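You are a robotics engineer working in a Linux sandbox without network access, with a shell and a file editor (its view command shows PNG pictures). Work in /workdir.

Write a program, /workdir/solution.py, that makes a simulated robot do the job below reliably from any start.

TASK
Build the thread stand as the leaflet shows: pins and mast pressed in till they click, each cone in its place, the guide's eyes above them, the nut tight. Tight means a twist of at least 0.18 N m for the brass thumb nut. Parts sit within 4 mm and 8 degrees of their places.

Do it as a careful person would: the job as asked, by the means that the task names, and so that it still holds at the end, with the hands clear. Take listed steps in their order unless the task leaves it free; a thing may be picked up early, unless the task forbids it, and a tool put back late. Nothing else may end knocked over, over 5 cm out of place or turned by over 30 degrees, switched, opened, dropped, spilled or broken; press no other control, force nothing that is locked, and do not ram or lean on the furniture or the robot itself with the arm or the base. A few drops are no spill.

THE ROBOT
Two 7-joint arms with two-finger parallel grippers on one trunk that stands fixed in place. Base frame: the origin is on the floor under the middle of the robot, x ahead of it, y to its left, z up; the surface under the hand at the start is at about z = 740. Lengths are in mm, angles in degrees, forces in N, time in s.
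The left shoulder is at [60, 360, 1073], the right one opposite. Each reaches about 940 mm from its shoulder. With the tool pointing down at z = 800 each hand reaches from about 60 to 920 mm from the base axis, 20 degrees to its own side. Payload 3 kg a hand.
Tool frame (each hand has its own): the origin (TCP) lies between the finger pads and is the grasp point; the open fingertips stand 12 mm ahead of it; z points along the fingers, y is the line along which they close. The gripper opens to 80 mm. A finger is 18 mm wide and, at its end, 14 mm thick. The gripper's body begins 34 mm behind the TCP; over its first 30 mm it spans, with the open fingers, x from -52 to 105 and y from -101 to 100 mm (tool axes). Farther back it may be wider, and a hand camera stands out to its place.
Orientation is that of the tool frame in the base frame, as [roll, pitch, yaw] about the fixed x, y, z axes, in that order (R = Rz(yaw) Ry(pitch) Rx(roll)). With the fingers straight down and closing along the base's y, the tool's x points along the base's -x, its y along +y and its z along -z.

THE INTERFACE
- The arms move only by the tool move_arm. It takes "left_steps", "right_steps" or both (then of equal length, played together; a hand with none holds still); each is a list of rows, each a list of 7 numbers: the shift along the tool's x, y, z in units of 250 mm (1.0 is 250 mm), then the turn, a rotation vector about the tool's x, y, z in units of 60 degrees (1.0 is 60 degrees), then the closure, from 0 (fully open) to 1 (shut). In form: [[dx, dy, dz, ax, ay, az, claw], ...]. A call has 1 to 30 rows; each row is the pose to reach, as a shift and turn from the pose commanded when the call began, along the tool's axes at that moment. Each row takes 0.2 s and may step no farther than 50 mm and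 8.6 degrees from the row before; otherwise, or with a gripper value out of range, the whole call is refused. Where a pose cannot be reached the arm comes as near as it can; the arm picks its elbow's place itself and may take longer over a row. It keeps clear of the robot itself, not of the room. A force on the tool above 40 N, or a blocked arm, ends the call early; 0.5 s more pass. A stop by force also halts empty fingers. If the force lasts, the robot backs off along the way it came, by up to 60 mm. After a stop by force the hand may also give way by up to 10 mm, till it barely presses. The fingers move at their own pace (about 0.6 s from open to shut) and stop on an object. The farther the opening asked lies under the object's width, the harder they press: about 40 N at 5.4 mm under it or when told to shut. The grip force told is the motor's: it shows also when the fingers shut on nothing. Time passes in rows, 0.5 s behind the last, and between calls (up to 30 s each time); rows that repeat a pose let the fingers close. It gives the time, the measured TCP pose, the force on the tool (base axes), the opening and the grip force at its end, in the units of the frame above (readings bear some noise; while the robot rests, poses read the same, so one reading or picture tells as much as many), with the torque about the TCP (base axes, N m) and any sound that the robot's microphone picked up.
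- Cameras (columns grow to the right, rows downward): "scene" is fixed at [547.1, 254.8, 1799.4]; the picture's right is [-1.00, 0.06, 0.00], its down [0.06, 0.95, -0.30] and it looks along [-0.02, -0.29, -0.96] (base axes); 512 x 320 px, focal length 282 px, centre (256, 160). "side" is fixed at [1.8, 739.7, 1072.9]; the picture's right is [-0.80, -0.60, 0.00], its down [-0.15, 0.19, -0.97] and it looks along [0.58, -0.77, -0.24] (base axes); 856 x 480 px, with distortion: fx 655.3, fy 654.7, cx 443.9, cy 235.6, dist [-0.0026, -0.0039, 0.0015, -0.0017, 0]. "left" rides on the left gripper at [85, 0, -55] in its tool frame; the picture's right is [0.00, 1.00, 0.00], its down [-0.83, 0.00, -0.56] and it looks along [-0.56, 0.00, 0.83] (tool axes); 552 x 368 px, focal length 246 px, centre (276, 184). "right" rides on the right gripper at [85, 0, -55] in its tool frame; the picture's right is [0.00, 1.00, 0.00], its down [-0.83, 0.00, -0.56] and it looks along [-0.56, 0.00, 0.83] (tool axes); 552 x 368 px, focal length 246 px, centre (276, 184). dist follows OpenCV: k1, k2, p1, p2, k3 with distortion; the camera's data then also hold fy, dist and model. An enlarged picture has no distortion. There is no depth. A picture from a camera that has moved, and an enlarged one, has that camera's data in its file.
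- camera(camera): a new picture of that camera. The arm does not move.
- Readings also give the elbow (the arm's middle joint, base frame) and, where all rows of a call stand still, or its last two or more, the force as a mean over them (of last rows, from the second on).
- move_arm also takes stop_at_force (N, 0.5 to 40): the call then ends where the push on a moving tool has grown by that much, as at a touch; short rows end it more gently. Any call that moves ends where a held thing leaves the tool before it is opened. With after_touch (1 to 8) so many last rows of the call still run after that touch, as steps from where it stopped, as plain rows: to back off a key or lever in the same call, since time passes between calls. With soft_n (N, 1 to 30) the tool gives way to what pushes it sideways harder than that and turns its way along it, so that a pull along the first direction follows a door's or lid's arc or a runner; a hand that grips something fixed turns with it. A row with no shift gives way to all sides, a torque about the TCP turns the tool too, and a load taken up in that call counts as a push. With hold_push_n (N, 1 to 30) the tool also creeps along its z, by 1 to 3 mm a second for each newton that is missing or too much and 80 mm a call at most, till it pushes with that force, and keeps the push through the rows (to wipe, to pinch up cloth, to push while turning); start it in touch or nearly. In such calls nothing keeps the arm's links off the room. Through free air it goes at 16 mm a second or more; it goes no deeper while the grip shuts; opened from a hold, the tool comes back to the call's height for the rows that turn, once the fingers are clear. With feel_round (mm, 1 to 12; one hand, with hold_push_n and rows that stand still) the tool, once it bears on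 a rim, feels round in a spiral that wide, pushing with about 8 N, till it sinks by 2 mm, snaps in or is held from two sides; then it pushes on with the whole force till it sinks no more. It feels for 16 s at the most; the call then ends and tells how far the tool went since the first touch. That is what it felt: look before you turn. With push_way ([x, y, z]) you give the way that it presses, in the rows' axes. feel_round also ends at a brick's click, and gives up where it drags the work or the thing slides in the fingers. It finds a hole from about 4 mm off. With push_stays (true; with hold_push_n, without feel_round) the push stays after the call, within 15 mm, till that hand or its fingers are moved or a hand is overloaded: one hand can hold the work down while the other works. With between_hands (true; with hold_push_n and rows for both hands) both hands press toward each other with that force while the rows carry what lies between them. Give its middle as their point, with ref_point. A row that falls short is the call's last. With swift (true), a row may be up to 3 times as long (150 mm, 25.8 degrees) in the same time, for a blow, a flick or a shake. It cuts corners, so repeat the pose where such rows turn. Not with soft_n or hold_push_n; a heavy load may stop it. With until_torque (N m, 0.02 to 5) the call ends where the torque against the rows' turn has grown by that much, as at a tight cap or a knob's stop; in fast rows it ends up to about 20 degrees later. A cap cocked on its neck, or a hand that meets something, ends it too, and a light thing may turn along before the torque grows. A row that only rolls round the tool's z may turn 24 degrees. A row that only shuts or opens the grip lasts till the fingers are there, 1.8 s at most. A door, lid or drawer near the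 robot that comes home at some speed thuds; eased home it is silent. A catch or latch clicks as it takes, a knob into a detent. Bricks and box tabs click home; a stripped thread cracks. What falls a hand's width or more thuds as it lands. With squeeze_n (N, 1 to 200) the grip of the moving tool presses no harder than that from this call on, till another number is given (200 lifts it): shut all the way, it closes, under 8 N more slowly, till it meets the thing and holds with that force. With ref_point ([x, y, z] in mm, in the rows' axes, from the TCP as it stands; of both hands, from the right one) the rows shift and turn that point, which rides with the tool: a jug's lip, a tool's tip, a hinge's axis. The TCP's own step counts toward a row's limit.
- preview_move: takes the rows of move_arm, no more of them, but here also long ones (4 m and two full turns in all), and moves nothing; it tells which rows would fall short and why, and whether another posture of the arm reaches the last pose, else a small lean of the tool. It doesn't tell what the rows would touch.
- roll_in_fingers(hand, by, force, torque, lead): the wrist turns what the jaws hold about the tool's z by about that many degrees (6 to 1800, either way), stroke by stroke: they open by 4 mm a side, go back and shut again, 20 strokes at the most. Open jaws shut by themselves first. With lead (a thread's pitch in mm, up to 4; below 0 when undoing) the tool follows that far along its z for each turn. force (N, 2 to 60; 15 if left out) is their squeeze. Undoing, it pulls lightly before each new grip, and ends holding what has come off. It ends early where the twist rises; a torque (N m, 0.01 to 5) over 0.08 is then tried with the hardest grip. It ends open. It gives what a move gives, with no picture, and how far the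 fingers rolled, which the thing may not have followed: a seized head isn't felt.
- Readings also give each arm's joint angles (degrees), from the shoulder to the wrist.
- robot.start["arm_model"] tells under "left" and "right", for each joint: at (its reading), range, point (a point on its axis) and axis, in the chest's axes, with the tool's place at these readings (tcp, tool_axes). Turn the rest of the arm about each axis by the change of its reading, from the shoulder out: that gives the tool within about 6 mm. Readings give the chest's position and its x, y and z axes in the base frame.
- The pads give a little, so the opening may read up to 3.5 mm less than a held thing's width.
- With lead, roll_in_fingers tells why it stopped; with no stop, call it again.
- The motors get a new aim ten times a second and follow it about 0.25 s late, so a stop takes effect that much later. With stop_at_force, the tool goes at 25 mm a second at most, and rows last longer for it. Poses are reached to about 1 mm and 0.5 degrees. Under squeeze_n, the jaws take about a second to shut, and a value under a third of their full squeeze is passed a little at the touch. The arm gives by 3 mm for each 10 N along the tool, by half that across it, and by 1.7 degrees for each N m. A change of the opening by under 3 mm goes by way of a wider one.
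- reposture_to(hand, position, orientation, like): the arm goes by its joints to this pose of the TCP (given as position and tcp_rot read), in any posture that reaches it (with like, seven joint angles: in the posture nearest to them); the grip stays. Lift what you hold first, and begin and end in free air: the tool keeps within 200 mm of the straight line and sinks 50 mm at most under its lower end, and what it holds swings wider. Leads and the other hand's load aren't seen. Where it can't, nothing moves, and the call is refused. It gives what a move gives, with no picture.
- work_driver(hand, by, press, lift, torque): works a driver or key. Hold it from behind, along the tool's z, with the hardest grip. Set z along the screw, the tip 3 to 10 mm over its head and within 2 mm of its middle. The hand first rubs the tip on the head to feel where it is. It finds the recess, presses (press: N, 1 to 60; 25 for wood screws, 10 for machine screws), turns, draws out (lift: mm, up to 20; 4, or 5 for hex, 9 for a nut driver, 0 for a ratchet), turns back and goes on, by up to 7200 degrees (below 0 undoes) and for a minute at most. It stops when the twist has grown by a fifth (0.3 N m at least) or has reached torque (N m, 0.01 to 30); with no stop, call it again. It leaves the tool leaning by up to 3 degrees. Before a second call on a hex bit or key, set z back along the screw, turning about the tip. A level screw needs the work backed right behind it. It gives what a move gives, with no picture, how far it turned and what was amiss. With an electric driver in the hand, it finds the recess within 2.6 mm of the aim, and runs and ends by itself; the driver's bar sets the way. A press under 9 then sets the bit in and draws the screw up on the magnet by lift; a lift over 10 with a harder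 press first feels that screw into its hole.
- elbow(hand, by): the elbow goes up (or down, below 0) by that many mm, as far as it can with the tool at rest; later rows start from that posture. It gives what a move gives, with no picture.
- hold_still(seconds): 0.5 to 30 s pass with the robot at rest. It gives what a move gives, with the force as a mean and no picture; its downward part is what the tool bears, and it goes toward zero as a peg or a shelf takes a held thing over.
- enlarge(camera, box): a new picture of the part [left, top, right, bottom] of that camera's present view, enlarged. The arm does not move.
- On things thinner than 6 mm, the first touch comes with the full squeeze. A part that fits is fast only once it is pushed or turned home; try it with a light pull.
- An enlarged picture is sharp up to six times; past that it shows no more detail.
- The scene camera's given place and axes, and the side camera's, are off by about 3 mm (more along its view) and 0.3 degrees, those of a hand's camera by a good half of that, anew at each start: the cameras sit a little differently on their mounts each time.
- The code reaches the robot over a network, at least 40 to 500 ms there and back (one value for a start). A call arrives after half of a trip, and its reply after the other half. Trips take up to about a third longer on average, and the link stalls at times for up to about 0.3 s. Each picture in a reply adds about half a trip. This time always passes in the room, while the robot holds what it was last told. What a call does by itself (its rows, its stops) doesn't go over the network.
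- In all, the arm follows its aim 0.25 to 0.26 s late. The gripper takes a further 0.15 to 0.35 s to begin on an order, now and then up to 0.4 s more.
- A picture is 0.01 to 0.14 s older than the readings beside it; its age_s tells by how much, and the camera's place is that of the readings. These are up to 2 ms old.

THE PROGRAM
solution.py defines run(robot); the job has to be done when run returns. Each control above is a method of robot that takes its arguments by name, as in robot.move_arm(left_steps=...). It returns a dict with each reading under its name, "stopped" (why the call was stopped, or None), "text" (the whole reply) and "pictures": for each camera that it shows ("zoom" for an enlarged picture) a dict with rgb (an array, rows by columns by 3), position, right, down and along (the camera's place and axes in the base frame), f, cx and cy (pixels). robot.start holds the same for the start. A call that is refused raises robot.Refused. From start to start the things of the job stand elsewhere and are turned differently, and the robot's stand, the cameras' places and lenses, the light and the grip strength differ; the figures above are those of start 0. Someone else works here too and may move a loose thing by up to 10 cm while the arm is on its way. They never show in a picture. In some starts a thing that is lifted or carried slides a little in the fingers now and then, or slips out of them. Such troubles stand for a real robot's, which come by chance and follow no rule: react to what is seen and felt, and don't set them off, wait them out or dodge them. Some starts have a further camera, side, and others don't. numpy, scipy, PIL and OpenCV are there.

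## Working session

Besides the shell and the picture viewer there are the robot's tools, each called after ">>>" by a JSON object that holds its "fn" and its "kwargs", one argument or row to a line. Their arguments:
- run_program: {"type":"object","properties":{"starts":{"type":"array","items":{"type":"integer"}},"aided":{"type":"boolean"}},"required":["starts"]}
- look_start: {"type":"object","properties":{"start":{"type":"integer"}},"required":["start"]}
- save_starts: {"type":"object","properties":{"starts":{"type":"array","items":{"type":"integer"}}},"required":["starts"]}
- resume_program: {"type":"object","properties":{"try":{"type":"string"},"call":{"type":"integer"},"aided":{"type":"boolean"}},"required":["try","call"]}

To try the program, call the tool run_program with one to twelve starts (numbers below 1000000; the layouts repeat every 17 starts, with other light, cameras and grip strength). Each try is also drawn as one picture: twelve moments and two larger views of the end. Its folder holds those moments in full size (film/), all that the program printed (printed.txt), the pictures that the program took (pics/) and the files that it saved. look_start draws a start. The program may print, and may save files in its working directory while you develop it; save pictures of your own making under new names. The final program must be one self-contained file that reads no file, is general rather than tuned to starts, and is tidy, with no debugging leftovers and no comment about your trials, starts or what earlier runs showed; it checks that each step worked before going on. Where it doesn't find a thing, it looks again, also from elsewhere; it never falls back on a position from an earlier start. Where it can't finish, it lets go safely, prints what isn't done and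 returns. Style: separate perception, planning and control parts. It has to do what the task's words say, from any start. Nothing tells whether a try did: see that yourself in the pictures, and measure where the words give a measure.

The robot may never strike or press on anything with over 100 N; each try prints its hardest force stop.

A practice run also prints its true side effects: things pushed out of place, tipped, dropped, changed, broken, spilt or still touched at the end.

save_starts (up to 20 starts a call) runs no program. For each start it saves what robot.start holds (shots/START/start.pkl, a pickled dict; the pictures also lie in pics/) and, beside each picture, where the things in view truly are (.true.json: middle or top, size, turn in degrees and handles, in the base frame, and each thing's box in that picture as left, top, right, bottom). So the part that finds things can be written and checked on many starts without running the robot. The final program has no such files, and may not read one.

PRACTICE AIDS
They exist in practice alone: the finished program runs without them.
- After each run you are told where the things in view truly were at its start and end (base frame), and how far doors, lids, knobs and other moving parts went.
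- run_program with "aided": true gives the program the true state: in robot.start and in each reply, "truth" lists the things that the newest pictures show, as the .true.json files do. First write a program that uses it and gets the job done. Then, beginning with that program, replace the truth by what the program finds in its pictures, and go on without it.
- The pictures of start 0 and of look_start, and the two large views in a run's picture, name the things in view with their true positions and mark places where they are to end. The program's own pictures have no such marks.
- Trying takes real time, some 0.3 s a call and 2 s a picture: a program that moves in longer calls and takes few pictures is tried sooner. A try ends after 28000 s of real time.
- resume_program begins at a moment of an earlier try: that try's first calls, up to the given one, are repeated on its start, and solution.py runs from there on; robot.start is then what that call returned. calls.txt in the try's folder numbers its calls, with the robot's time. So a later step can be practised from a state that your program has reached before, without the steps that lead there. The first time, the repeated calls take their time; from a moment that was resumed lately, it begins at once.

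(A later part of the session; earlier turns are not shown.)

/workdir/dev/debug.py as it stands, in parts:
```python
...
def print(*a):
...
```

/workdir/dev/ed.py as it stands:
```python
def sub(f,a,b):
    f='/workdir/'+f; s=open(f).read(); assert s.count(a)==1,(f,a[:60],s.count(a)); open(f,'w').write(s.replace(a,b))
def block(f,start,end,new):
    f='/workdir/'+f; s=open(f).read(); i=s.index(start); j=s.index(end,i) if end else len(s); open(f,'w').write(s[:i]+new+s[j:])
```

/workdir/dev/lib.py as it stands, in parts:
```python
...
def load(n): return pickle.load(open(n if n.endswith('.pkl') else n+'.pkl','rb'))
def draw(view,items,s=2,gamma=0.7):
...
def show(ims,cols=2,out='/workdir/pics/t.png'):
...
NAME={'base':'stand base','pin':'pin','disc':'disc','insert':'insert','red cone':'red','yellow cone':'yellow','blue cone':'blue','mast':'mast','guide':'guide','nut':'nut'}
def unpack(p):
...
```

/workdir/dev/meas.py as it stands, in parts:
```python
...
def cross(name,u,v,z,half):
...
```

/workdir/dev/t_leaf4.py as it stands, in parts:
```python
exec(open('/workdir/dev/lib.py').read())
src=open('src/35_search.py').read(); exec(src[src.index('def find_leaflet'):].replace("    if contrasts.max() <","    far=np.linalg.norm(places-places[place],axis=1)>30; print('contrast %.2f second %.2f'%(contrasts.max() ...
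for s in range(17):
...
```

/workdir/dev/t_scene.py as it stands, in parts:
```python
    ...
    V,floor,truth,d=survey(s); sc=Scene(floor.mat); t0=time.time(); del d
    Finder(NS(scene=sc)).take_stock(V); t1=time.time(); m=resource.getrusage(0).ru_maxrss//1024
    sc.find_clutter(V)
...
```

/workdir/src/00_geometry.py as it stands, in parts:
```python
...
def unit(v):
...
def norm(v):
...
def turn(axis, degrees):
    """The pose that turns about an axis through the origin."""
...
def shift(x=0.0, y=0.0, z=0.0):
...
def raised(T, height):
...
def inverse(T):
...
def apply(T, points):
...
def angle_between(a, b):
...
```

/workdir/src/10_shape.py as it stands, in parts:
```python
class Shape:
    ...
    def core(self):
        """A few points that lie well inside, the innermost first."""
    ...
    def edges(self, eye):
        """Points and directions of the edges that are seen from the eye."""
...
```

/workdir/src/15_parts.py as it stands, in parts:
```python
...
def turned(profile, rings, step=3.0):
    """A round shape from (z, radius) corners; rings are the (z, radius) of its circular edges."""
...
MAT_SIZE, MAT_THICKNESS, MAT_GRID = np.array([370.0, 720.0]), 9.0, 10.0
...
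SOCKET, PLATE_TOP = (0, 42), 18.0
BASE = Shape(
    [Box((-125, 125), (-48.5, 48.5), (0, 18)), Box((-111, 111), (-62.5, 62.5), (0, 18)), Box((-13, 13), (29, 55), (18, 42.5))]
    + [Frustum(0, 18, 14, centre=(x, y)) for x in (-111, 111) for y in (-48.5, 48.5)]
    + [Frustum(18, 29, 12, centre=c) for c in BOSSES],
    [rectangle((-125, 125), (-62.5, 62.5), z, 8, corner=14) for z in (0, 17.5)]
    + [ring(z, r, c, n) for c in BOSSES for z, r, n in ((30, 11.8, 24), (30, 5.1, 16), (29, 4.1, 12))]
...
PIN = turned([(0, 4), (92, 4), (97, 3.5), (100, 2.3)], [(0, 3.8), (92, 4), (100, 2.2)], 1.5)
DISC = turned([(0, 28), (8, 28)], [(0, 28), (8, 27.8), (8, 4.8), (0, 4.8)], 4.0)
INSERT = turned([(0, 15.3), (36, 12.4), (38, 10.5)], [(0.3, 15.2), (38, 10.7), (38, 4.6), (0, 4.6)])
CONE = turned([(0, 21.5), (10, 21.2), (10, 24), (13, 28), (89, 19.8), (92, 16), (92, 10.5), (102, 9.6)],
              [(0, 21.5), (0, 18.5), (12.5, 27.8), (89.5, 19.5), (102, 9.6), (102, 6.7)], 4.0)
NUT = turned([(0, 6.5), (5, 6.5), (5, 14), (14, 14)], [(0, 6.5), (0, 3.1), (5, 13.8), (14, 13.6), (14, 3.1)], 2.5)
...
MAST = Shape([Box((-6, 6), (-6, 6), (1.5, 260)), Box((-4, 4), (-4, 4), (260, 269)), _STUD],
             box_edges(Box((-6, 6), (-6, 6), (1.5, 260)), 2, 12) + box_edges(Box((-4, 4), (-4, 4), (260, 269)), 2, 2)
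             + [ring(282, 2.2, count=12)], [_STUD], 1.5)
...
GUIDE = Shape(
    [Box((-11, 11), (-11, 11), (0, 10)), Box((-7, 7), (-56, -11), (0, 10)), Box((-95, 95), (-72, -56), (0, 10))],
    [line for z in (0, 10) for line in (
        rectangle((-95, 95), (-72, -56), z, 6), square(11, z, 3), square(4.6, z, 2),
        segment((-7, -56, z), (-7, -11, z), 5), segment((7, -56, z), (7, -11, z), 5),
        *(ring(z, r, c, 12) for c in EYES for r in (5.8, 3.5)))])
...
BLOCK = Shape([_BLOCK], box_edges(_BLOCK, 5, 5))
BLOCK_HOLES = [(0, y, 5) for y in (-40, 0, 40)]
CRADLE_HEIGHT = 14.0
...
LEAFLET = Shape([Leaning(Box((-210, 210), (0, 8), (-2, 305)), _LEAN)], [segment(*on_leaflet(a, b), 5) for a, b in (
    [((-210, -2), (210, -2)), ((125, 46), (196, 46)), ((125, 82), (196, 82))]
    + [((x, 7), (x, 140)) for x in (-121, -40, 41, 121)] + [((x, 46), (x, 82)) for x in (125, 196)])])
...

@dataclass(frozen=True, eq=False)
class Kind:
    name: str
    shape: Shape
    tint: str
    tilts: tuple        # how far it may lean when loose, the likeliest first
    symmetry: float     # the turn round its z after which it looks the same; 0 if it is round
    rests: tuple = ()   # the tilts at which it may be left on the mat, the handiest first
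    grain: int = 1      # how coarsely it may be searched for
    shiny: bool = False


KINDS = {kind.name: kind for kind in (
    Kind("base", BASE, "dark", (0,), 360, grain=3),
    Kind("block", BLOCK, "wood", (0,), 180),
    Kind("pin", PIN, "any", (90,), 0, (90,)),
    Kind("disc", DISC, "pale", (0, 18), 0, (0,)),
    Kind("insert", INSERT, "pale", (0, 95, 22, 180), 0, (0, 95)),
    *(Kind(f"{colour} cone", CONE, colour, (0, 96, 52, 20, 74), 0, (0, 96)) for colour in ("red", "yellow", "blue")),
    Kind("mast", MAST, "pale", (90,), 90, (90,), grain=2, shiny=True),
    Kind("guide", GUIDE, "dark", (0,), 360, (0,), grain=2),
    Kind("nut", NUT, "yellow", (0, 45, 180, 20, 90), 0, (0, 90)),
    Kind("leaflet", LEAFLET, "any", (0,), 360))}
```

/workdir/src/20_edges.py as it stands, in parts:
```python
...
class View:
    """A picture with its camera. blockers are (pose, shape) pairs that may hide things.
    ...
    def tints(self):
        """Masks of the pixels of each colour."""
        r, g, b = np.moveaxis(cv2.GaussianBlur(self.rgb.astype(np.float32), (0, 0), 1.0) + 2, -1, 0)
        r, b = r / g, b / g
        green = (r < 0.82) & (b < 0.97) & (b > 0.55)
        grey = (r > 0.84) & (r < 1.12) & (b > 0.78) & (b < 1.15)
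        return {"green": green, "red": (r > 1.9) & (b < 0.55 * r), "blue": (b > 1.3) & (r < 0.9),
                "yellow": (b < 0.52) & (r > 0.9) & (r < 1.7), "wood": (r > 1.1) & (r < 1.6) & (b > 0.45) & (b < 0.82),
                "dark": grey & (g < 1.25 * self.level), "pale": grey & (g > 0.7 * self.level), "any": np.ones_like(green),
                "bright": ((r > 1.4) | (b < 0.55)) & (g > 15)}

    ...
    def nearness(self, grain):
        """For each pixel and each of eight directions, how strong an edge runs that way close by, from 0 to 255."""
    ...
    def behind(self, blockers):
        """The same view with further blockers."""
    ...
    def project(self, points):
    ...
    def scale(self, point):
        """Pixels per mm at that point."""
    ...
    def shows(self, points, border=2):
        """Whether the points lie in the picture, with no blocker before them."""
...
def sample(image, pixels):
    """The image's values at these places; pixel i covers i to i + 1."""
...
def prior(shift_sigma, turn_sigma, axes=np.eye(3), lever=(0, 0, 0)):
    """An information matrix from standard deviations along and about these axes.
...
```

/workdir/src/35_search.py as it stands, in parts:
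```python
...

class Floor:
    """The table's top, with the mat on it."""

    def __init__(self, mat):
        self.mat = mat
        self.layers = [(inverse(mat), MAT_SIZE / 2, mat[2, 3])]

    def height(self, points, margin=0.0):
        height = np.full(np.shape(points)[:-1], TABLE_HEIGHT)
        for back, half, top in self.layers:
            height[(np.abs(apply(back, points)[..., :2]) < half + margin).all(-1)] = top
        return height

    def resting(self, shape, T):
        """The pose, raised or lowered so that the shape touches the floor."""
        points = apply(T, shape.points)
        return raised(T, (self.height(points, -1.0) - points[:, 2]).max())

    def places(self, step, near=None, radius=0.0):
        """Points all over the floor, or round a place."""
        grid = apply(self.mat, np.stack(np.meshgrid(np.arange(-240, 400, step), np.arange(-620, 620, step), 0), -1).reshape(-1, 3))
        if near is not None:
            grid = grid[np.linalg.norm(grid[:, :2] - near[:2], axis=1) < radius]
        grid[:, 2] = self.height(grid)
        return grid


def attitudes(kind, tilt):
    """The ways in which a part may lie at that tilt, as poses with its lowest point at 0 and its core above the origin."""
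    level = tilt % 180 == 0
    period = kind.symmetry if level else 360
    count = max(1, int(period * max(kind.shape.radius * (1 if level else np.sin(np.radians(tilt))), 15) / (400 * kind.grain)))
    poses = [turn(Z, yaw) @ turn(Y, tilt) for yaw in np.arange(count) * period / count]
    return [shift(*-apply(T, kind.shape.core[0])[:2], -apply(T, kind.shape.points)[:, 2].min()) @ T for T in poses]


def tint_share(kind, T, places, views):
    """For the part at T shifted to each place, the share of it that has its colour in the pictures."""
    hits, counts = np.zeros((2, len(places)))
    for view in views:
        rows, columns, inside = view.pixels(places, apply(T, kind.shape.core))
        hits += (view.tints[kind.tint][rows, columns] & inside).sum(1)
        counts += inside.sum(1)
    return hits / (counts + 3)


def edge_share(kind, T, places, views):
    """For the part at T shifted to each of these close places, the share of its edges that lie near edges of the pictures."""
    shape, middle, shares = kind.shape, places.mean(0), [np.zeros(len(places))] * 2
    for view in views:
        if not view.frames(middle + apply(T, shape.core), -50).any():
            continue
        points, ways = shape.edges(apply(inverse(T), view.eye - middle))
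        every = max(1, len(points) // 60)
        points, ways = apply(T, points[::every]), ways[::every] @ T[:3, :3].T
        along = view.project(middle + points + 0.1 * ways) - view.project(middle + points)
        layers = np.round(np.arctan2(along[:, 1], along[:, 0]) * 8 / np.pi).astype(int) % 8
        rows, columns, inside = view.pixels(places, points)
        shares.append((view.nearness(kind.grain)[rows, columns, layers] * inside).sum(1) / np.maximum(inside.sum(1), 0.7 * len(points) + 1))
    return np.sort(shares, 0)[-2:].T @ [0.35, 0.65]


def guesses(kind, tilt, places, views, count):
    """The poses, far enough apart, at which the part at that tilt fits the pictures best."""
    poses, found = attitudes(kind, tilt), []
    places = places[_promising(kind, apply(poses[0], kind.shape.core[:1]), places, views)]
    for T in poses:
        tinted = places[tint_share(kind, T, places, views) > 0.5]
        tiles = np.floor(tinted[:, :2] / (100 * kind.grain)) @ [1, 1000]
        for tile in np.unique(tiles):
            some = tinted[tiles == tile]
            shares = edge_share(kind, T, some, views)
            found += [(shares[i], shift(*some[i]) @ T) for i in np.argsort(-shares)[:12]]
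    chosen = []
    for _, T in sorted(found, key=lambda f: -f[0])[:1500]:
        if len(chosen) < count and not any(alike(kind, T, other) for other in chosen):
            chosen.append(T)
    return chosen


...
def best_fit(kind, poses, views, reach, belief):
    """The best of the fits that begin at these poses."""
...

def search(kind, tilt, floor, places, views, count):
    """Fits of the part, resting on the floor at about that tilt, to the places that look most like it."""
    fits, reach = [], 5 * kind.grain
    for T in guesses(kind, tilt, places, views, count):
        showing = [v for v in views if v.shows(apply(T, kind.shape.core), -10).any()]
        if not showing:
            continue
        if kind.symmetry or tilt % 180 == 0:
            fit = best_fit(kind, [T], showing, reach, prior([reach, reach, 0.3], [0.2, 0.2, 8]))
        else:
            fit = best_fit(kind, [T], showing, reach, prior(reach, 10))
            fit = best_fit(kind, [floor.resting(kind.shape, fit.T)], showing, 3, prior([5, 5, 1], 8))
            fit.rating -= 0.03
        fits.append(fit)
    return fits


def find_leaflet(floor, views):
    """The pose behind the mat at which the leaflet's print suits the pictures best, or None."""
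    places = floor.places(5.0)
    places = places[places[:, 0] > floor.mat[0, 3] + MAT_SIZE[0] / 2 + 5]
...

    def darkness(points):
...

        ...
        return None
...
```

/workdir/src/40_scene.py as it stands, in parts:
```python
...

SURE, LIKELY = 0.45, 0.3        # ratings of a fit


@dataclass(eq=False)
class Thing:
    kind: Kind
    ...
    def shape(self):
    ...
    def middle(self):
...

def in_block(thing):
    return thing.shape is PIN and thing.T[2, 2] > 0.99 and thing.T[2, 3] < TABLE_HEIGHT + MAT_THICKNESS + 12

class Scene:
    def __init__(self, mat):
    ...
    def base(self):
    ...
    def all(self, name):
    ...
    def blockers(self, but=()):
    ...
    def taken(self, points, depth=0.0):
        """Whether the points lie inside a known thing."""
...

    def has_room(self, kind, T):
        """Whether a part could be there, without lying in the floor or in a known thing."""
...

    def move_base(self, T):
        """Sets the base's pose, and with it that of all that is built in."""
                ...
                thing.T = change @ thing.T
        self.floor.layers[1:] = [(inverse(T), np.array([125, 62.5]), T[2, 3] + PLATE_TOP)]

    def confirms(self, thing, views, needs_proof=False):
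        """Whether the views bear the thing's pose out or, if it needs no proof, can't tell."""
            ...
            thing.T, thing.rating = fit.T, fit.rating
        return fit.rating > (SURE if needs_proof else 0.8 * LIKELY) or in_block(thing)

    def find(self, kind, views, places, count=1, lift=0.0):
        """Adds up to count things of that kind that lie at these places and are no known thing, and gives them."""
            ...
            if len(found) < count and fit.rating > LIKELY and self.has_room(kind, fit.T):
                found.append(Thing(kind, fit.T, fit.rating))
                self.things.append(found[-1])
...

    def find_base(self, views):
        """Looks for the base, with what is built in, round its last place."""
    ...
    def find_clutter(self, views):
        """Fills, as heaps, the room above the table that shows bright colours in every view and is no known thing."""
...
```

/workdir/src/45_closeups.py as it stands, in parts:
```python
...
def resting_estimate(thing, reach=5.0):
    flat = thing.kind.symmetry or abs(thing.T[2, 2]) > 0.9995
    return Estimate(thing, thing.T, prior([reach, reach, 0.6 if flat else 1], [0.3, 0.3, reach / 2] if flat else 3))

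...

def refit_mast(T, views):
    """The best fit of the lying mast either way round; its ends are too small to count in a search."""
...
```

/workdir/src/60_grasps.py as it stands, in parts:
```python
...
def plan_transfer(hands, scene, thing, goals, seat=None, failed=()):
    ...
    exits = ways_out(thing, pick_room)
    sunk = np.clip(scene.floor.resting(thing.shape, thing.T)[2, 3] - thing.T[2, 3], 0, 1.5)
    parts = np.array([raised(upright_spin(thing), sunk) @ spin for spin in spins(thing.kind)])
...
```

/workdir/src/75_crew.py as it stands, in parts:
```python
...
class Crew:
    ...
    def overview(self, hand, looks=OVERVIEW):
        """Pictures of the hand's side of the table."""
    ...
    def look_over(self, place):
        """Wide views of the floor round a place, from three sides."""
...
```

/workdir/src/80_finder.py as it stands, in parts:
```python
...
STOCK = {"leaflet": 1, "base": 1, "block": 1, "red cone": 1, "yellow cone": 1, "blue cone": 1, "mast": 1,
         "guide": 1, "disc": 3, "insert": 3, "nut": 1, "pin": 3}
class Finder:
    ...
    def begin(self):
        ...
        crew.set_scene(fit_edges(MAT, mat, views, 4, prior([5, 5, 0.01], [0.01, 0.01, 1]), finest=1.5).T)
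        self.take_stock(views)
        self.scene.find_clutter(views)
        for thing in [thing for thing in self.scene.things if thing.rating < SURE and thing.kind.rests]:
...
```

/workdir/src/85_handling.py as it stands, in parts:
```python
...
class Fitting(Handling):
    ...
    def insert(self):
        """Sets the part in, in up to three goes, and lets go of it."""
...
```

```bash
cd /workdir && cp -r src backup/src_028 && python3 - <<'E'
import sys; sys.path.insert(0,'dev')
from ed import *
# parts
block('src/15_parts.py','@dataclass(frozen=True, eq=False)\nclass Kind',None,'''@dataclass(frozen=True, eq=False)
class Kind:
    name: str
    shape: Shape
    tint: str
    symmetry: float     # the turn round its z after which it looks the same; 0 if it is round
    tilts: tuple = (0,)     # how far it may lean when loose
    falls: tuple = ()   # how far else it may lean after a fall
    rests: tuple = ()   # the tilts at which it may be left on the mat, the handiest first
    grain: int = 1      # how coarsely it may be searched for
    shiny: bool = False

    def is_level(self, T):
        """Whether the part at that pose rests on a level face."""
        return np.abs(T[2, :3] if self.symmetry else T[2, 2]).max() > 0.9995


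KINDS = {kind.name: kind for kind in (
    Kind("base", BASE, "dark", 360, grain=3),
    Kind("block", BLOCK, "wood", 180),
    Kind("pin", PIN, "grey", 0, (90,), (76, 55), (90,), shiny=True),
    Kind("disc", DISC, "pale", 0, (0, 18), (40, 65, 90), (0,)),
    Kind("insert", INSERT, "pale", 0, (0, 95, 22, 180), (60, 125, 155), (0, 95)),
    *(Kind(f"{colour} cone", CONE, colour, 0, (0, 96, 52, 20, 74), (118,), (0, 96)) for colour in ("red", "yellow", "blue")),
    Kind("mast", MAST, "pale", 90, (90,), (85, 76, 62), (90,), grain=2, shiny=True),
    Kind("guide", GUIDE, "dark", 360, (0,), (10, 30, 60), (0,), grain=2),
    Kind("nut", NUT, "yellow", 0, (0, 45, 180, 20, 90), (68, 115, 140, 160), (0, 90)),
    Kind("leaflet", LEAFLET, "any", 360))}
''')
sub('src/20_edges.py','''"dark": grey & (g < 1.25 * self.level), "pale": grey & (g > 0.7 * self.level), "any": np.ones_like(green),
                "bright"''','''"grey": grey, "dark": grey & (g < 1.25 * self.level), "pale": grey & (g > 0.7 * self.level),
                "bright"''')
sub('src/15_parts.py','Kind("leaflet", LEAFLET, "any", 360)','Kind("leaflet", LEAFLET, "pale", 360)')
# floor
block('src/35_search.py','class Floor:','    def places(','''class Floor:
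    """The table's top, with the mat and the base's plate on it: layers with a pose, half sizes, a corner radius and a top."""

    def __init__(self, mat):
        self.mat = mat
        self.layers = [(inverse(mat), MAT_SIZE / 2, 3.0, mat[2, 3])]

    def set_plate(self, base):
        self.layers[1:] = [(inverse(base), np.array([125, 62.5]), 14.0, base[2, 3] + PLATE_TOP)]

    def height(self, points, margin=0.0):
        height = np.full(np.shape(points)[:-1], TABLE_HEIGHT)
        for back, half, corner, top in self.layers:
            out = np.abs(apply(back, points)[..., :2]) - half + corner
            height[np.linalg.norm(np.maximum(out, 0), axis=-1) + np.minimum(out.max(-1), 0) < corner + margin] = top
        return height

    def depth(self, shape, T):
        """How deep the shape lies in the floor; below 0 if it hangs over it."""
        points = apply(T, shape.points)
        return (self.height(points, -2.5) - points[:, 2]).max()

    def resting(self, shape, T):
        return raised(T, self.depth(shape, T))

''')
block('src/35_search.py','def attitudes(','def tint_share(','''def attitudes(kind, tilt):
    """The ways in which a part may lie at that tilt, as poses with its lowest point at 0 and its core above the origin."""
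    period = 360 if tilt % 180 else kind.symmetry
    lever = kind.shape.radius * (1 if kind.symmetry else np.sin(np.radians(tilt)))
    count = max(1, int(period * max(lever, 15) / (400 * kind.grain)))
    rolls = range(0, 360, 45) if tilt and kind.symmetry == 360 else [0]
    poses = [turn(Z, yaw) @ turn(Y, tilt) @ turn(Z, roll) for yaw in np.arange(count) * period / count for roll in rolls]
    return [shift(*-apply(T, kind.shape.core[0])[:2], -apply(T, kind.shape.points)[:, 2].min()) @ T for T in poses]


''')
block('src/35_search.py','def search(','def find_leaflet(','''def search(kind, tilt, floor, places, views, count):
    """Fits of the part, at about that tilt, to the places that look most like it."""
    fits, reach = [], 5 * kind.grain
    for T in guesses(kind, tilt, places, views, count):
        showing = [v for v in views if v.shows(apply(T, kind.shape.core), -10).any()]
        if showing and kind.is_level(T):
            fits.append(best_fit(kind, [T], showing, reach, prior([reach, reach, 0.3], [0.2, 0.2, 8])))
        elif showing:
            fit = best_fit(kind, [T], showing, reach, prior(reach, 10))
            if floor.depth(kind.shape, fit.T) > -5:
                fit = best_fit(kind, [floor.resting(kind.shape, fit.T)], showing, 3, prior([5, 5, 1], 8))
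            fit.rating -= 0.03
            fits.append(fit)
    return fits


''')
# scene
block('src/40_scene.py','def in_block(','class Scene:','')
block('src/40_scene.py','    def has_room(','    def move_base(','''    def can_hold(self, kind, T):
        """Whether a part could be there: not in the floor or in a known thing, and not in the air."""
        depth = self.floor.depth(kind.shape, T)
        borne = depth > -5 or self.taken(apply(T, kind.shape.points), -5).any()
        return (borne and depth < 5 or kind.symmetry) and self.taken(apply(T, kind.shape.core), -1).mean() < 0.2

    def without(self, things):
        scene = copy.copy(self)
        scene.things = [thing for thing in self.things if thing not in things]
        return scene

''')
sub('src/40_scene.py','        self.floor.layers[1:] = [(inverse(T), np.array([125, 62.5]), T[2, 3] + PLATE_TOP)]\n','        self.floor.set_plate(T)\n')
sub('src/40_scene.py',''' else 0.8 * LIKELY) or in_block(thing)''',''' else 0.8 * LIKELY)''')
block('src/40_scene.py','    def find(self','    def find_base(','''    def find(self, kind, views, places, count, least, fallen):
        """Adds up to count things of that kind, rated over least, that lie at these places and are no known thing; gives them.

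        After a fall a thing may lean in more ways, and lie on others.
        """
        views = [view.behind(self.blockers()) for view in views]
        places = places[np.any([view.shows(places + 25 * Z, -30) for view in views], 0)] if views else places[:0]
        lifts = [CRADLE_HEIGHT, 0] if kind.shape is MAST else [0, CRADLE_HEIGHT, 2 * CRADLE_HEIGHT] if fallen and kind.falls else [0]
        found, fits = [], []
        for lift in lifts:
            if sum(fit.rating > SURE for fit in fits) < count:
                free = places[~self.taken(places + (5 + lift) * Z)] + lift * Z
                fits += [fit for tilt in kind.tilts + kind.falls * fallen for fit in search(kind, tilt, self.floor, free, views, 5 + count)
                         if self.can_hold(kind, fit.T)]
        for fit in sorted(fits, key=lambda fit: -fit.rating):
            if len(found) < count and fit.rating > least and self.can_hold(kind, fit.T):
                found.append(Thing(kind, right_way_round(kind, fit.T, views), fit.rating))
                self.things.append(found[-1])
        return found

    def find_in_block(self, views):
        """Adds the pins that stand in the block's holes."""
        for block, hole in itertools.product(self.all("block"), BLOCK_HOLES):
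            pin = Thing(KINDS["pin"], block.T @ shift(*hole))
            if not self.taken(pin.middle[None], -2).any() and self.confirms(pin, views, needs_proof=True):
                self.things.append(pin)

''')
sub('src/45_closeups.py','''    flat = thing.kind.symmetry or abs(thing.T[2, 2]) > 0.9995
''','''    flat = thing.kind.is_level(thing.T)
''')
block('src/45_closeups.py','def refit_mast(',None,'''def end_for_end(shape, T):
    return T @ shift(0, 0, 2 * shape.middle[2]) @ turn(Y, 180)


def right_way_round(kind, T, views):
    """The pose of a part, turned end for end if it is a lying pin or mast that looks so; their ends count little in a search."""
    views = [view for view in views if view.shows(apply(T, kind.shape.core)).any()]
    poses = [T, end_for_end(kind.shape, T)]
    if kind.shape is MAST and views:
        return best_fit(kind, [A @ shift(0, 0, along) for A in poses for along in range(-32, 33, 8)], views, 5, prior([5, 5, 0.5], [0.3, 0.3, 2])).T
    if kind.shape is PIN and T[2, 2] < 0.9:
        return max(poses, key=lambda A: sum(tip_contrast(A, view) for view in views))
    return T


def tip_contrast(T, view):
    """How unlike its shaft the end of a pin looks. The tip is matt, while the foot mirrors like the shaft."""
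    across = unit(np.cross(T[:3, 2], T[:3, 3] - view.eye))
    strips = apply(T, [(0, 0, z) for z in (96, 94.5, 85, 82)])[:, None] + np.linspace(-3, 3, 7)[:, None] * across
    tones = sample(view.tone, view.project(strips))
    return norm(tones[:2].mean(0) - tones[2:].mean(0)) if view.shows(strips).all() else 0.0
''')
# finder
block('src/80_finder.py','        self.take_stock(views)\n        self.scene.find_clutter',None,'''        self.take_stock(views, LIKELY, fallen=False)
        self.scene.find_clutter(views)
        for thing in [thing for thing in self.scene.things if thing.rating < SURE and thing.kind.rests]:
            if thing in self.scene.things:
                self.review(thing)
        if self.missing():
            self.search_everywhere()

    def lack(self, name):
        return STOCK[name] - len(self.scene.all(name))

    def missing(self):
        return any(self.lack(name) > 0 for name in STOCK)

    def take_stock(self, views, least, near=None, fallen=True):
        """Adds to the scene what it lacks and the views show, anywhere or near a place."""
        scene = self.scene
        for name in STOCK:
            kind = KINDS[name]
            if name == "pin" and self.lack(name) > 0:
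                scene.find_in_block(views)
            if self.lack(name) <= 0:
                continue
            if name == "leaflet":
                T = find_leaflet(scene.floor, views)
                scene.things += [] if T is None else [Thing(kind, T)]
                continue
            for thing in scene.find(kind, views, scene.floor.places(4.0 * kind.grain, near, 300), self.lack(name), least, fallen):
                if name == "base":
                    thing.built_in = True
                    scene.move_base(thing.T)

    def search_everywhere(self, views=()):
        """Each hand looks over the table anew, from places between its first ones and beyond the middle."""
        crew = self.crew
        more = [View(picture, hand.calibration) for hand in crew.hands for picture in crew.overview(hand, SECOND_OVERVIEW)]
        self.take_stock([*views, *more], LIKELY)

    def review(self, thing):
        """Looks round a thing's last place and finds anew whatever is not where it was."""
        crew, scene = self.crew, self.scene
        place = np.r_[thing.middle[:2], scene.floor.mat[2, 3]]
        views = crew.look_over(place)
        if not scene.confirms(scene.base, views) or thing is scene.base:
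            scene.find_base(views)
        for other in [other for other in scene.things if other.kind.name != "leaflet" and not other.built_in]:
            if not scene.confirms(other, views, needs_proof=other is thing):
                scene.things.remove(other)
        thing.hard_to_see = thing in scene.things
        self.take_stock(views, SURE, place)
        if self.missing():
            self.search_everywhere(views)
''')
sub('src/60_grasps.py','np.clip(scene.floor.resting(thing.shape, thing.T)[2, 3] - thing.T[2, 3], 0, 1.5)','np.clip(scene.floor.depth(thing.shape, thing.T), 0, 1.5)')
sub('dev/t_scene.py','take_stock(V)','take_stock(V,LIKELY,fallen=False)')
E
cat > dev/refind.py <<'E'
"""refind.py RUN STOCK [-p]: redo take_stock on a stock pickle"""
import sys; sys.path.insert(0,'/workdir/dev')
from lib import *
from types import SimpleNamespace as NS
cv2.setNumThreads(1)
run,stock=sys.argv[1:3]
d=load(f'/workdir/runs/{run}/stock{stock}'); V=[unpack(p) for p in d['views']]
sc=Scene(d['mat']); sc.things=[Thing(KINDS[n],T) for n,T in d['known']]; sc.base.built_in=True; sc.move_base(sc.base.T); old=list(sc.things)
near=next((a for a in d['args'] if np.ndim(a)),None)
_s=search
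def search(kind,tilt,floor,places,views,count):
    t=time.time(); f=_s(kind,tilt,floor,places,views,count)
    if '-v' in sys.argv: print(kind.name,tilt,f'{time.time()-t:.1f}s',[(round(x.rating,2),*apply(x.T,kind.shape.middle).round().astype(int).tolist(),int(sc.can_hold(kind,x.T))) for x in sorted(f,key=lambda x:-x.rating)[:3]])
    return f
import lib; lib.search=search
t0=time.time(); Finder(NS(scene=sc)).take_stock(V,LIKELY,near)
new=[t for t in sc.things if t not in old]
for t in new:
    print('FOUND',t.kind.name,round(t.rating,2),t.middle,'axis',t.T[:3,2],f'{time.time()-t0:.0f}s')
    if t.shape is PIN: print([(round(tip_contrast(t.T,v),1),round(tip_contrast(end_for_end(PIN,t.T),v),1)) for v in V])
print([ (o['name'],o['centre'],o['tilt']) for o in d.get('truth',[]) if any(NAME.get(n,'#') in o['name'] for n in STOCK if sum(k==n for k,_ in d['known'])<STOCK[n])])
if '-p' in sys.argv: show([draw(v,[(t.shape,t.T) for t in new],1) for v in V[:6]],3)
E
export OMP_NUM_THREADS=1 OPENBLAS_NUM_THREADS=1; python3 dev/refind.py 027_start37 007 -v; python3 dev/refind.py 027_start37 008 -v; cat /tmp/dry1.txt
```

```text
pin 90 1.2s [(-0.03, 366, 338, 753, 1), (-0.03, 366, 326, 753, 1), (-0.03, 366, 354, 753, 1)]
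pin 76 1.2s [(np.float64(0.49), 702, 250, 749, 1), (np.float64(0.48), 701, 235, 752, 0), (np.float64(0.47), 618, 210, 765, 1)]
pin 55 1.3s [(np.float64(0.49), 378, 218, 775, 0), (np.float64(0.49), 379, 223, 777, 0), (np.float64(0.41), 386, 215, 790, 0)]
FOUND pin 0.49 [702.28 250.48 748.62] axis [ 0.   -1.   -0.01] 4s
[(1.1, 0.6), (0.0, 0.0), (0.4, 0.0)]
[]
pin 90 16.6s [(np.float64(0.35), 377, 185, 754, 0), (np.float64(0.22), 371, 229, 753, 1), (np.float64(-0.03), 891, -9, 747, 1)]
pin 76 13.6s [(np.float64(0.36), 488, 52, 786, 1), (np.float64(0.34), 486, 70, 774, 1), (np.float64(0.33), 377, 211, 768, 0)]
pin 55 11.3s [(np.float64(0.42), 377, 217, 782, 0), (np.float64(0.42), 378, 207, 787, 0), (np.float64(0.41), 378, 206, 783, 0)]
pin 90 17.2s [(np.float64(0.33), 487, 68, 771, 1), (np.float64(0.05), 884, -7, 756, 0), (np.float64(-0.02), 885, 23, 757, 0)]
pin 76 18.8s [(np.float64(0.37), 386, 256, 772, 0), (np.float64(0.35), 387, 275, 772, 0), (np.float64(0.35), 387, 266, 774, 0)]
pin 55 10.9s [(np.float64(0.4), 382, 208, 791, 0), (np.float64(0.39), 390, 276, 795, 1), (np.float64(0.37), 334, 20, 792, 0)]
pin 90 14.6s [(np.float64(0.49), 377, 217, 780, 1), (np.float64(0.45), 378, 216, 784, 0), (np.float64(0.4), 378, 203, 781, 1)]
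pin 76 12.3s [(np.float64(0.45), 379, 216, 794, 0), (np.float64(0.42), 380, 211, 800, 0), (np.float64(0.42), 380, 203, 798, 0)]
pin 55 10.4s [(np.float64(0.44), 382, 212, 818, 0), (np.float64(0.43), 383, 225, 821, 0), (np.float64(0.42), 382, 216, 817, 0)]
FOUND pin 0.49 [377.2  217.11 780.06] axis [0.02 0.98 0.18] 128s
[(0.8, 1.7), (0.3, 10.8), (0.1, 14.7), (0.0, 0.0), (0.0, 0.0), (0.0, 0.0), (0.0, 0.0), (0.0, 8.9), (1.5, 13.4), (0.0, 0.0), (0.0, 0.0), (0.0, 0.0)]
[]
== layout 1
 nut: r0.6 p0 s0 p72 l62/48@114 l26/30 l62/45@113 l20/30 363s cpu5
  PRINT the nut does not get tight; trying again
   t 1200 calls 569 pics 123 repostures 16 stray 11.3 wall 62
== layout 5
 nut: r0.7 p0 s0 p70 l62/29@94 l26/32 l62/23@94 l20/32 359s cpu7
  PRINT the nut does not get tight; trying again
   t 1100 calls 544 pics 122 repostures 9 stray 5.9 wall 106
== layout 0
 nut: l0.7 p0 s0 p72 l62/29@94 l26/32 l62/24@94 l20/32 352s cpu8
  PRINT the nut does not get tight; trying again
   t 1116 calls 536 pics 120 repostures 11 stray 6.4 wall 119
```

```bash
cd /workdir && export OMP_NUM_THREADS=1 OPENBLAS_NUM_THREADS=1; python3 - <<'E'
import sys; sys.path.insert(0,'dev')
from lib import *
ims=[]
for st in ('007','008','019'):
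  d=load(f'/workdir/runs/027_start37/stock{st}'); V=[unpack(p) for p in d['views']]
  V=[v for v in V if v.shows(np.array([[624,208,753.]]),20).all()]
  if st=='007':
    best=best_fit(KINDS['pin'],[shift(624,208,753)@turn(Z,a)@turn(Y,90)@shift(0,0,-50) for a in range(0,180,6)],V,4,prior([3,3,.5],[.3,.3,5])); T=best.T; print(best.rating,T[:3,2],apply(T,PIN.middle))
    T=shift(*(np.array([624,208,753])-apply(T,PIN.middle)))@T
  for v in V[:4]:
    ac=unit(np.cross(T[:3,2],T[:3,3]-v.eye))
    P=apply(T,[(0,0,z) for z in np.arange(-25,125,1/8)])[None]+np.arange(-10,10,1/8)[:,None,None]*ac
    ims.append(sample(v.rgb,v.project(P))); print(st,round(v.scale(T[:3,3]),2),round(angle_between(v.eye-T[:3,3],Z)))
show([i[::2,::2] for i in ims],2)
E
```

```text
0.518671333593112 [-0.2   0.98 -0.  ] [622.4  209.28 753.21]
007 0.96 26
007 0.97 24
007 1.03 15
008 1.07 18
008 1.06 13
008 1.07 37
008 1.18 16
019 1.0 40
```

View /workdir/pics/t.png

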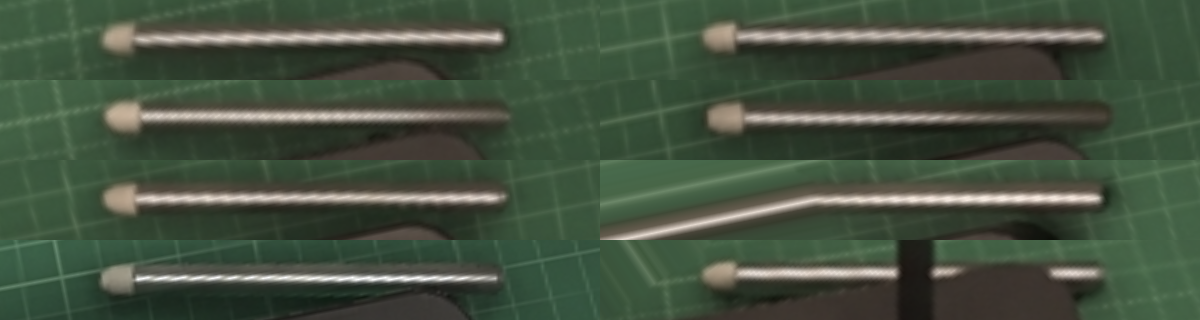

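```bash
cd /workdir && python3 - <<'E'
import sys; sys.path.insert(0,'dev')
from ed import *
sub('src/15_parts.py','''DISC = turned(''','''PAST_PIN = [turned([(z, 4), (z + 22, 4)], [], 1.5) for z in (-30, 108)]     # where a pin's edges must not run on
DISC = turned(''')
sub('src/35_search.py','''def edge_share(kind, T, places, views):
    """For the part at T shifted to each of these close places, the share of its edges that lie near edges of the pictures."""
    shape, middle, shares = kind.shape, places.mean(0), [np.zeros(len(places))] * 2''','''def edge_share(shape, grain, T, places, views):
    """For the shape at T shifted to each of these close places, the share of its edges that lie near edges of the pictures."""
    middle, shares = places.mean(0), [np.zeros(len(places))] * 2''')
sub('src/35_search.py','view.nearness(kind.grain)[rows','view.nearness(grain)[rows')
sub('src/35_search.py','''            shares = edge_share(kind, T, some, views)
''','''            shares = edge_share(kind.shape, kind.grain, T, some, views)
            if kind.shape is PIN:
                shares -= np.max([edge_share(past, kind.grain, T, some, views) for past in PAST_PIN], 0)
''')
block('src/45_closeups.py','\n\ndef end_for_end(',None,'')
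sub('src/35_search.py','''def search(kind''','''def end_for_end(shape, T):
    return T @ shift(0, 0, 2 * shape.middle[2]) @ turn(Y, 180)


def pin_ends(T, views):
    """A lying pin's pose, slid and turned end for end as its ends show, and how plainly they do, from 0 to 1.

    Along its axis the look changes at the foot, where the matt tip begins, and at the tip.
    """
    zs, changes, counts = np.arange(-30, 131), np.zeros(155), np.zeros(155)
    for view in views:
        strip = apply(T, zs[:, None] * Z)[:, None] + np.linspace(-3, 3, 7)[:, None] * unit(np.cross(T[:3, 2], T[:3, 3] - view.eye))
        tones, shown = ndimage.uniform_filter1d(sample(view.tone, view.project(strip)), 3, axis=0), view.shows(strip).all(1)
        changes += (shown[6:] & shown[:-6]) * np.linalg.norm(tones[6:] - tones[:-6], axis=(1, 2))
        counts += shown[6:] & shown[:-6]
    options = []
    for A, way in ((T, 1), (end_for_end(PIN, T), -1)):
        steps = (changes / np.maximum(counts, 1))[::way]
        for slide in range(-15, 16):
            foot, neck, tip = steps[27 + slide + np.array([0, 92, 100])]
            shaft = np.median(steps[37 + slide:110 + slide])
            options.append((foot + neck + tip, A @ shift(0, 0, slide), min(foot, max(neck, tip)) / (shaft + 0.5)))
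    _, T, plainness = max(options, key=lambda option: option[0])
    return T, float(np.clip((plainness - 1) / 1.5, 0, 1))


def with_ends(kind, fit, views):
    """The fit, with the ends of a pin or the mast in their places; they count little among its edges."""
    if kind.shape is PIN:
        fit.T, plainness = pin_ends(fit.T, views)
        fit.rating = (fit.rating + 0.1) * plainness
    elif kind.shape is MAST and fit.rating > LIKELY:
        poses = [T @ shift(0, 0, along) for T in (fit.T, end_for_end(MAST, fit.T)) for along in range(-32, 33, 8)]
        return best_fit(kind, poses, views, 5, prior([5, 5, 0.5], [0.3, 0.3, 2]))
    return fit


def search(kind''')
block('src/35_search.py','        if showing and kind.is_level(T):','    return fits\n','''        if not showing:
            continue
        if kind.is_level(T):
            fit = best_fit(kind, [T], showing, reach, prior([reach, reach, 0.3], [0.2, 0.2, 8]))
        else:
            fit = best_fit(kind, [T], showing, reach, prior(reach, 10))
            if floor.depth(kind.shape, fit.T) > -5:
                fit = best_fit(kind, [floor.resting(kind.shape, fit.T)], showing, 3, prior([5, 5, 1], 8))
        fits.append(with_ends(kind, fit, showing))
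        fits[-1].rating -= 0.03 * (not kind.is_level(T))
''')
sub('src/40_scene.py','Thing(kind, right_way_round(kind, fit.T, views), fit.rating)','Thing(kind, fit.T, fit.rating)')
sub('src/40_scene.py','SURE, LIKELY = 0.45, 0.3        # ratings of a fit\n\n\n','\n')
sub('src/35_search.py','\n\nclass Floor:','\nSURE, LIKELY = 0.45, 0.3        # ratings of a fit\n\n\nclass Floor:')
sub('dev/refind.py',"print([(round(tip_contrast(t.T,v),1),round(tip_contrast(end_for_end(PIN,t.T),v),1)) for v in V])","print([(round(float(pin_ends(t.T,[v])[0][:3,2]@t.T[:3,2])),round(pin_ends(t.T,[v])[1],1)) for v in V])")
sub('dev/refind.py',"round(x.rating,2),*","round(float(x.rating),2),*")
E
export OMP_NUM_THREADS=1 OPENBLAS_NUM_THREADS=1; python3 dev/refind.py 027_start37 007 -v & python3 dev/refind.py 027_start37 008 -v > /tmp/o8; wait; cat /tmp/o8
```

```text
pin 90 2.5s [(0.61, 622, 209, 756, 1), (0.53, 622, 209, 754, 1), (0.53, 619, 209, 763, 0)]
pin 76 2.0s [(0.57, 620, 209, 753, 1), (0.3, 620, 207, 765, 1), (0.28, 620, 207, 766, 1)]
pin 55 1.9s [(0.31, 619, 213, 772, 0), (0.31, 617, 222, 775, 1), (-0.03, 613, 207, 791, 0)]
FOUND pin 0.61 [621.67 208.82 755.99] axis [ 0.19 -0.98  0.04] 7s
[(1, 1.0), (1, 1.0), (1, 1.0)]
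[]
pin 90 29.6s [(0.59, 627, 210, 753, 1), (0.09, 395, 77, 752, 0), (-0.03, 895, -49, 747, 1)]
pin 76 21.9s [(0.48, 622, 209, 761, 1), (0.02, 622, 208, 761, 1), (0.01, 788, -326, 760, 1)]
pin 55 18.2s [(0.32, 659, -259, 771, 1), (0.23, 384, 70, 785, 1), (0.2, 264, -203, 780, 0)]
FOUND pin 0.59 [626.67 210.29 752.92] axis [ 0.2  -0.98 -0.02] 71s
[(1, 0.0), (1, 0.0), (1, 0.0), (1, 1.0), (1, 1.0), (-1, 0.0), (1, 0.0), (1, 0.0), (1, 0.0), (1, 1.0), (1, 0.0), (1, 0.0)]
[]
```

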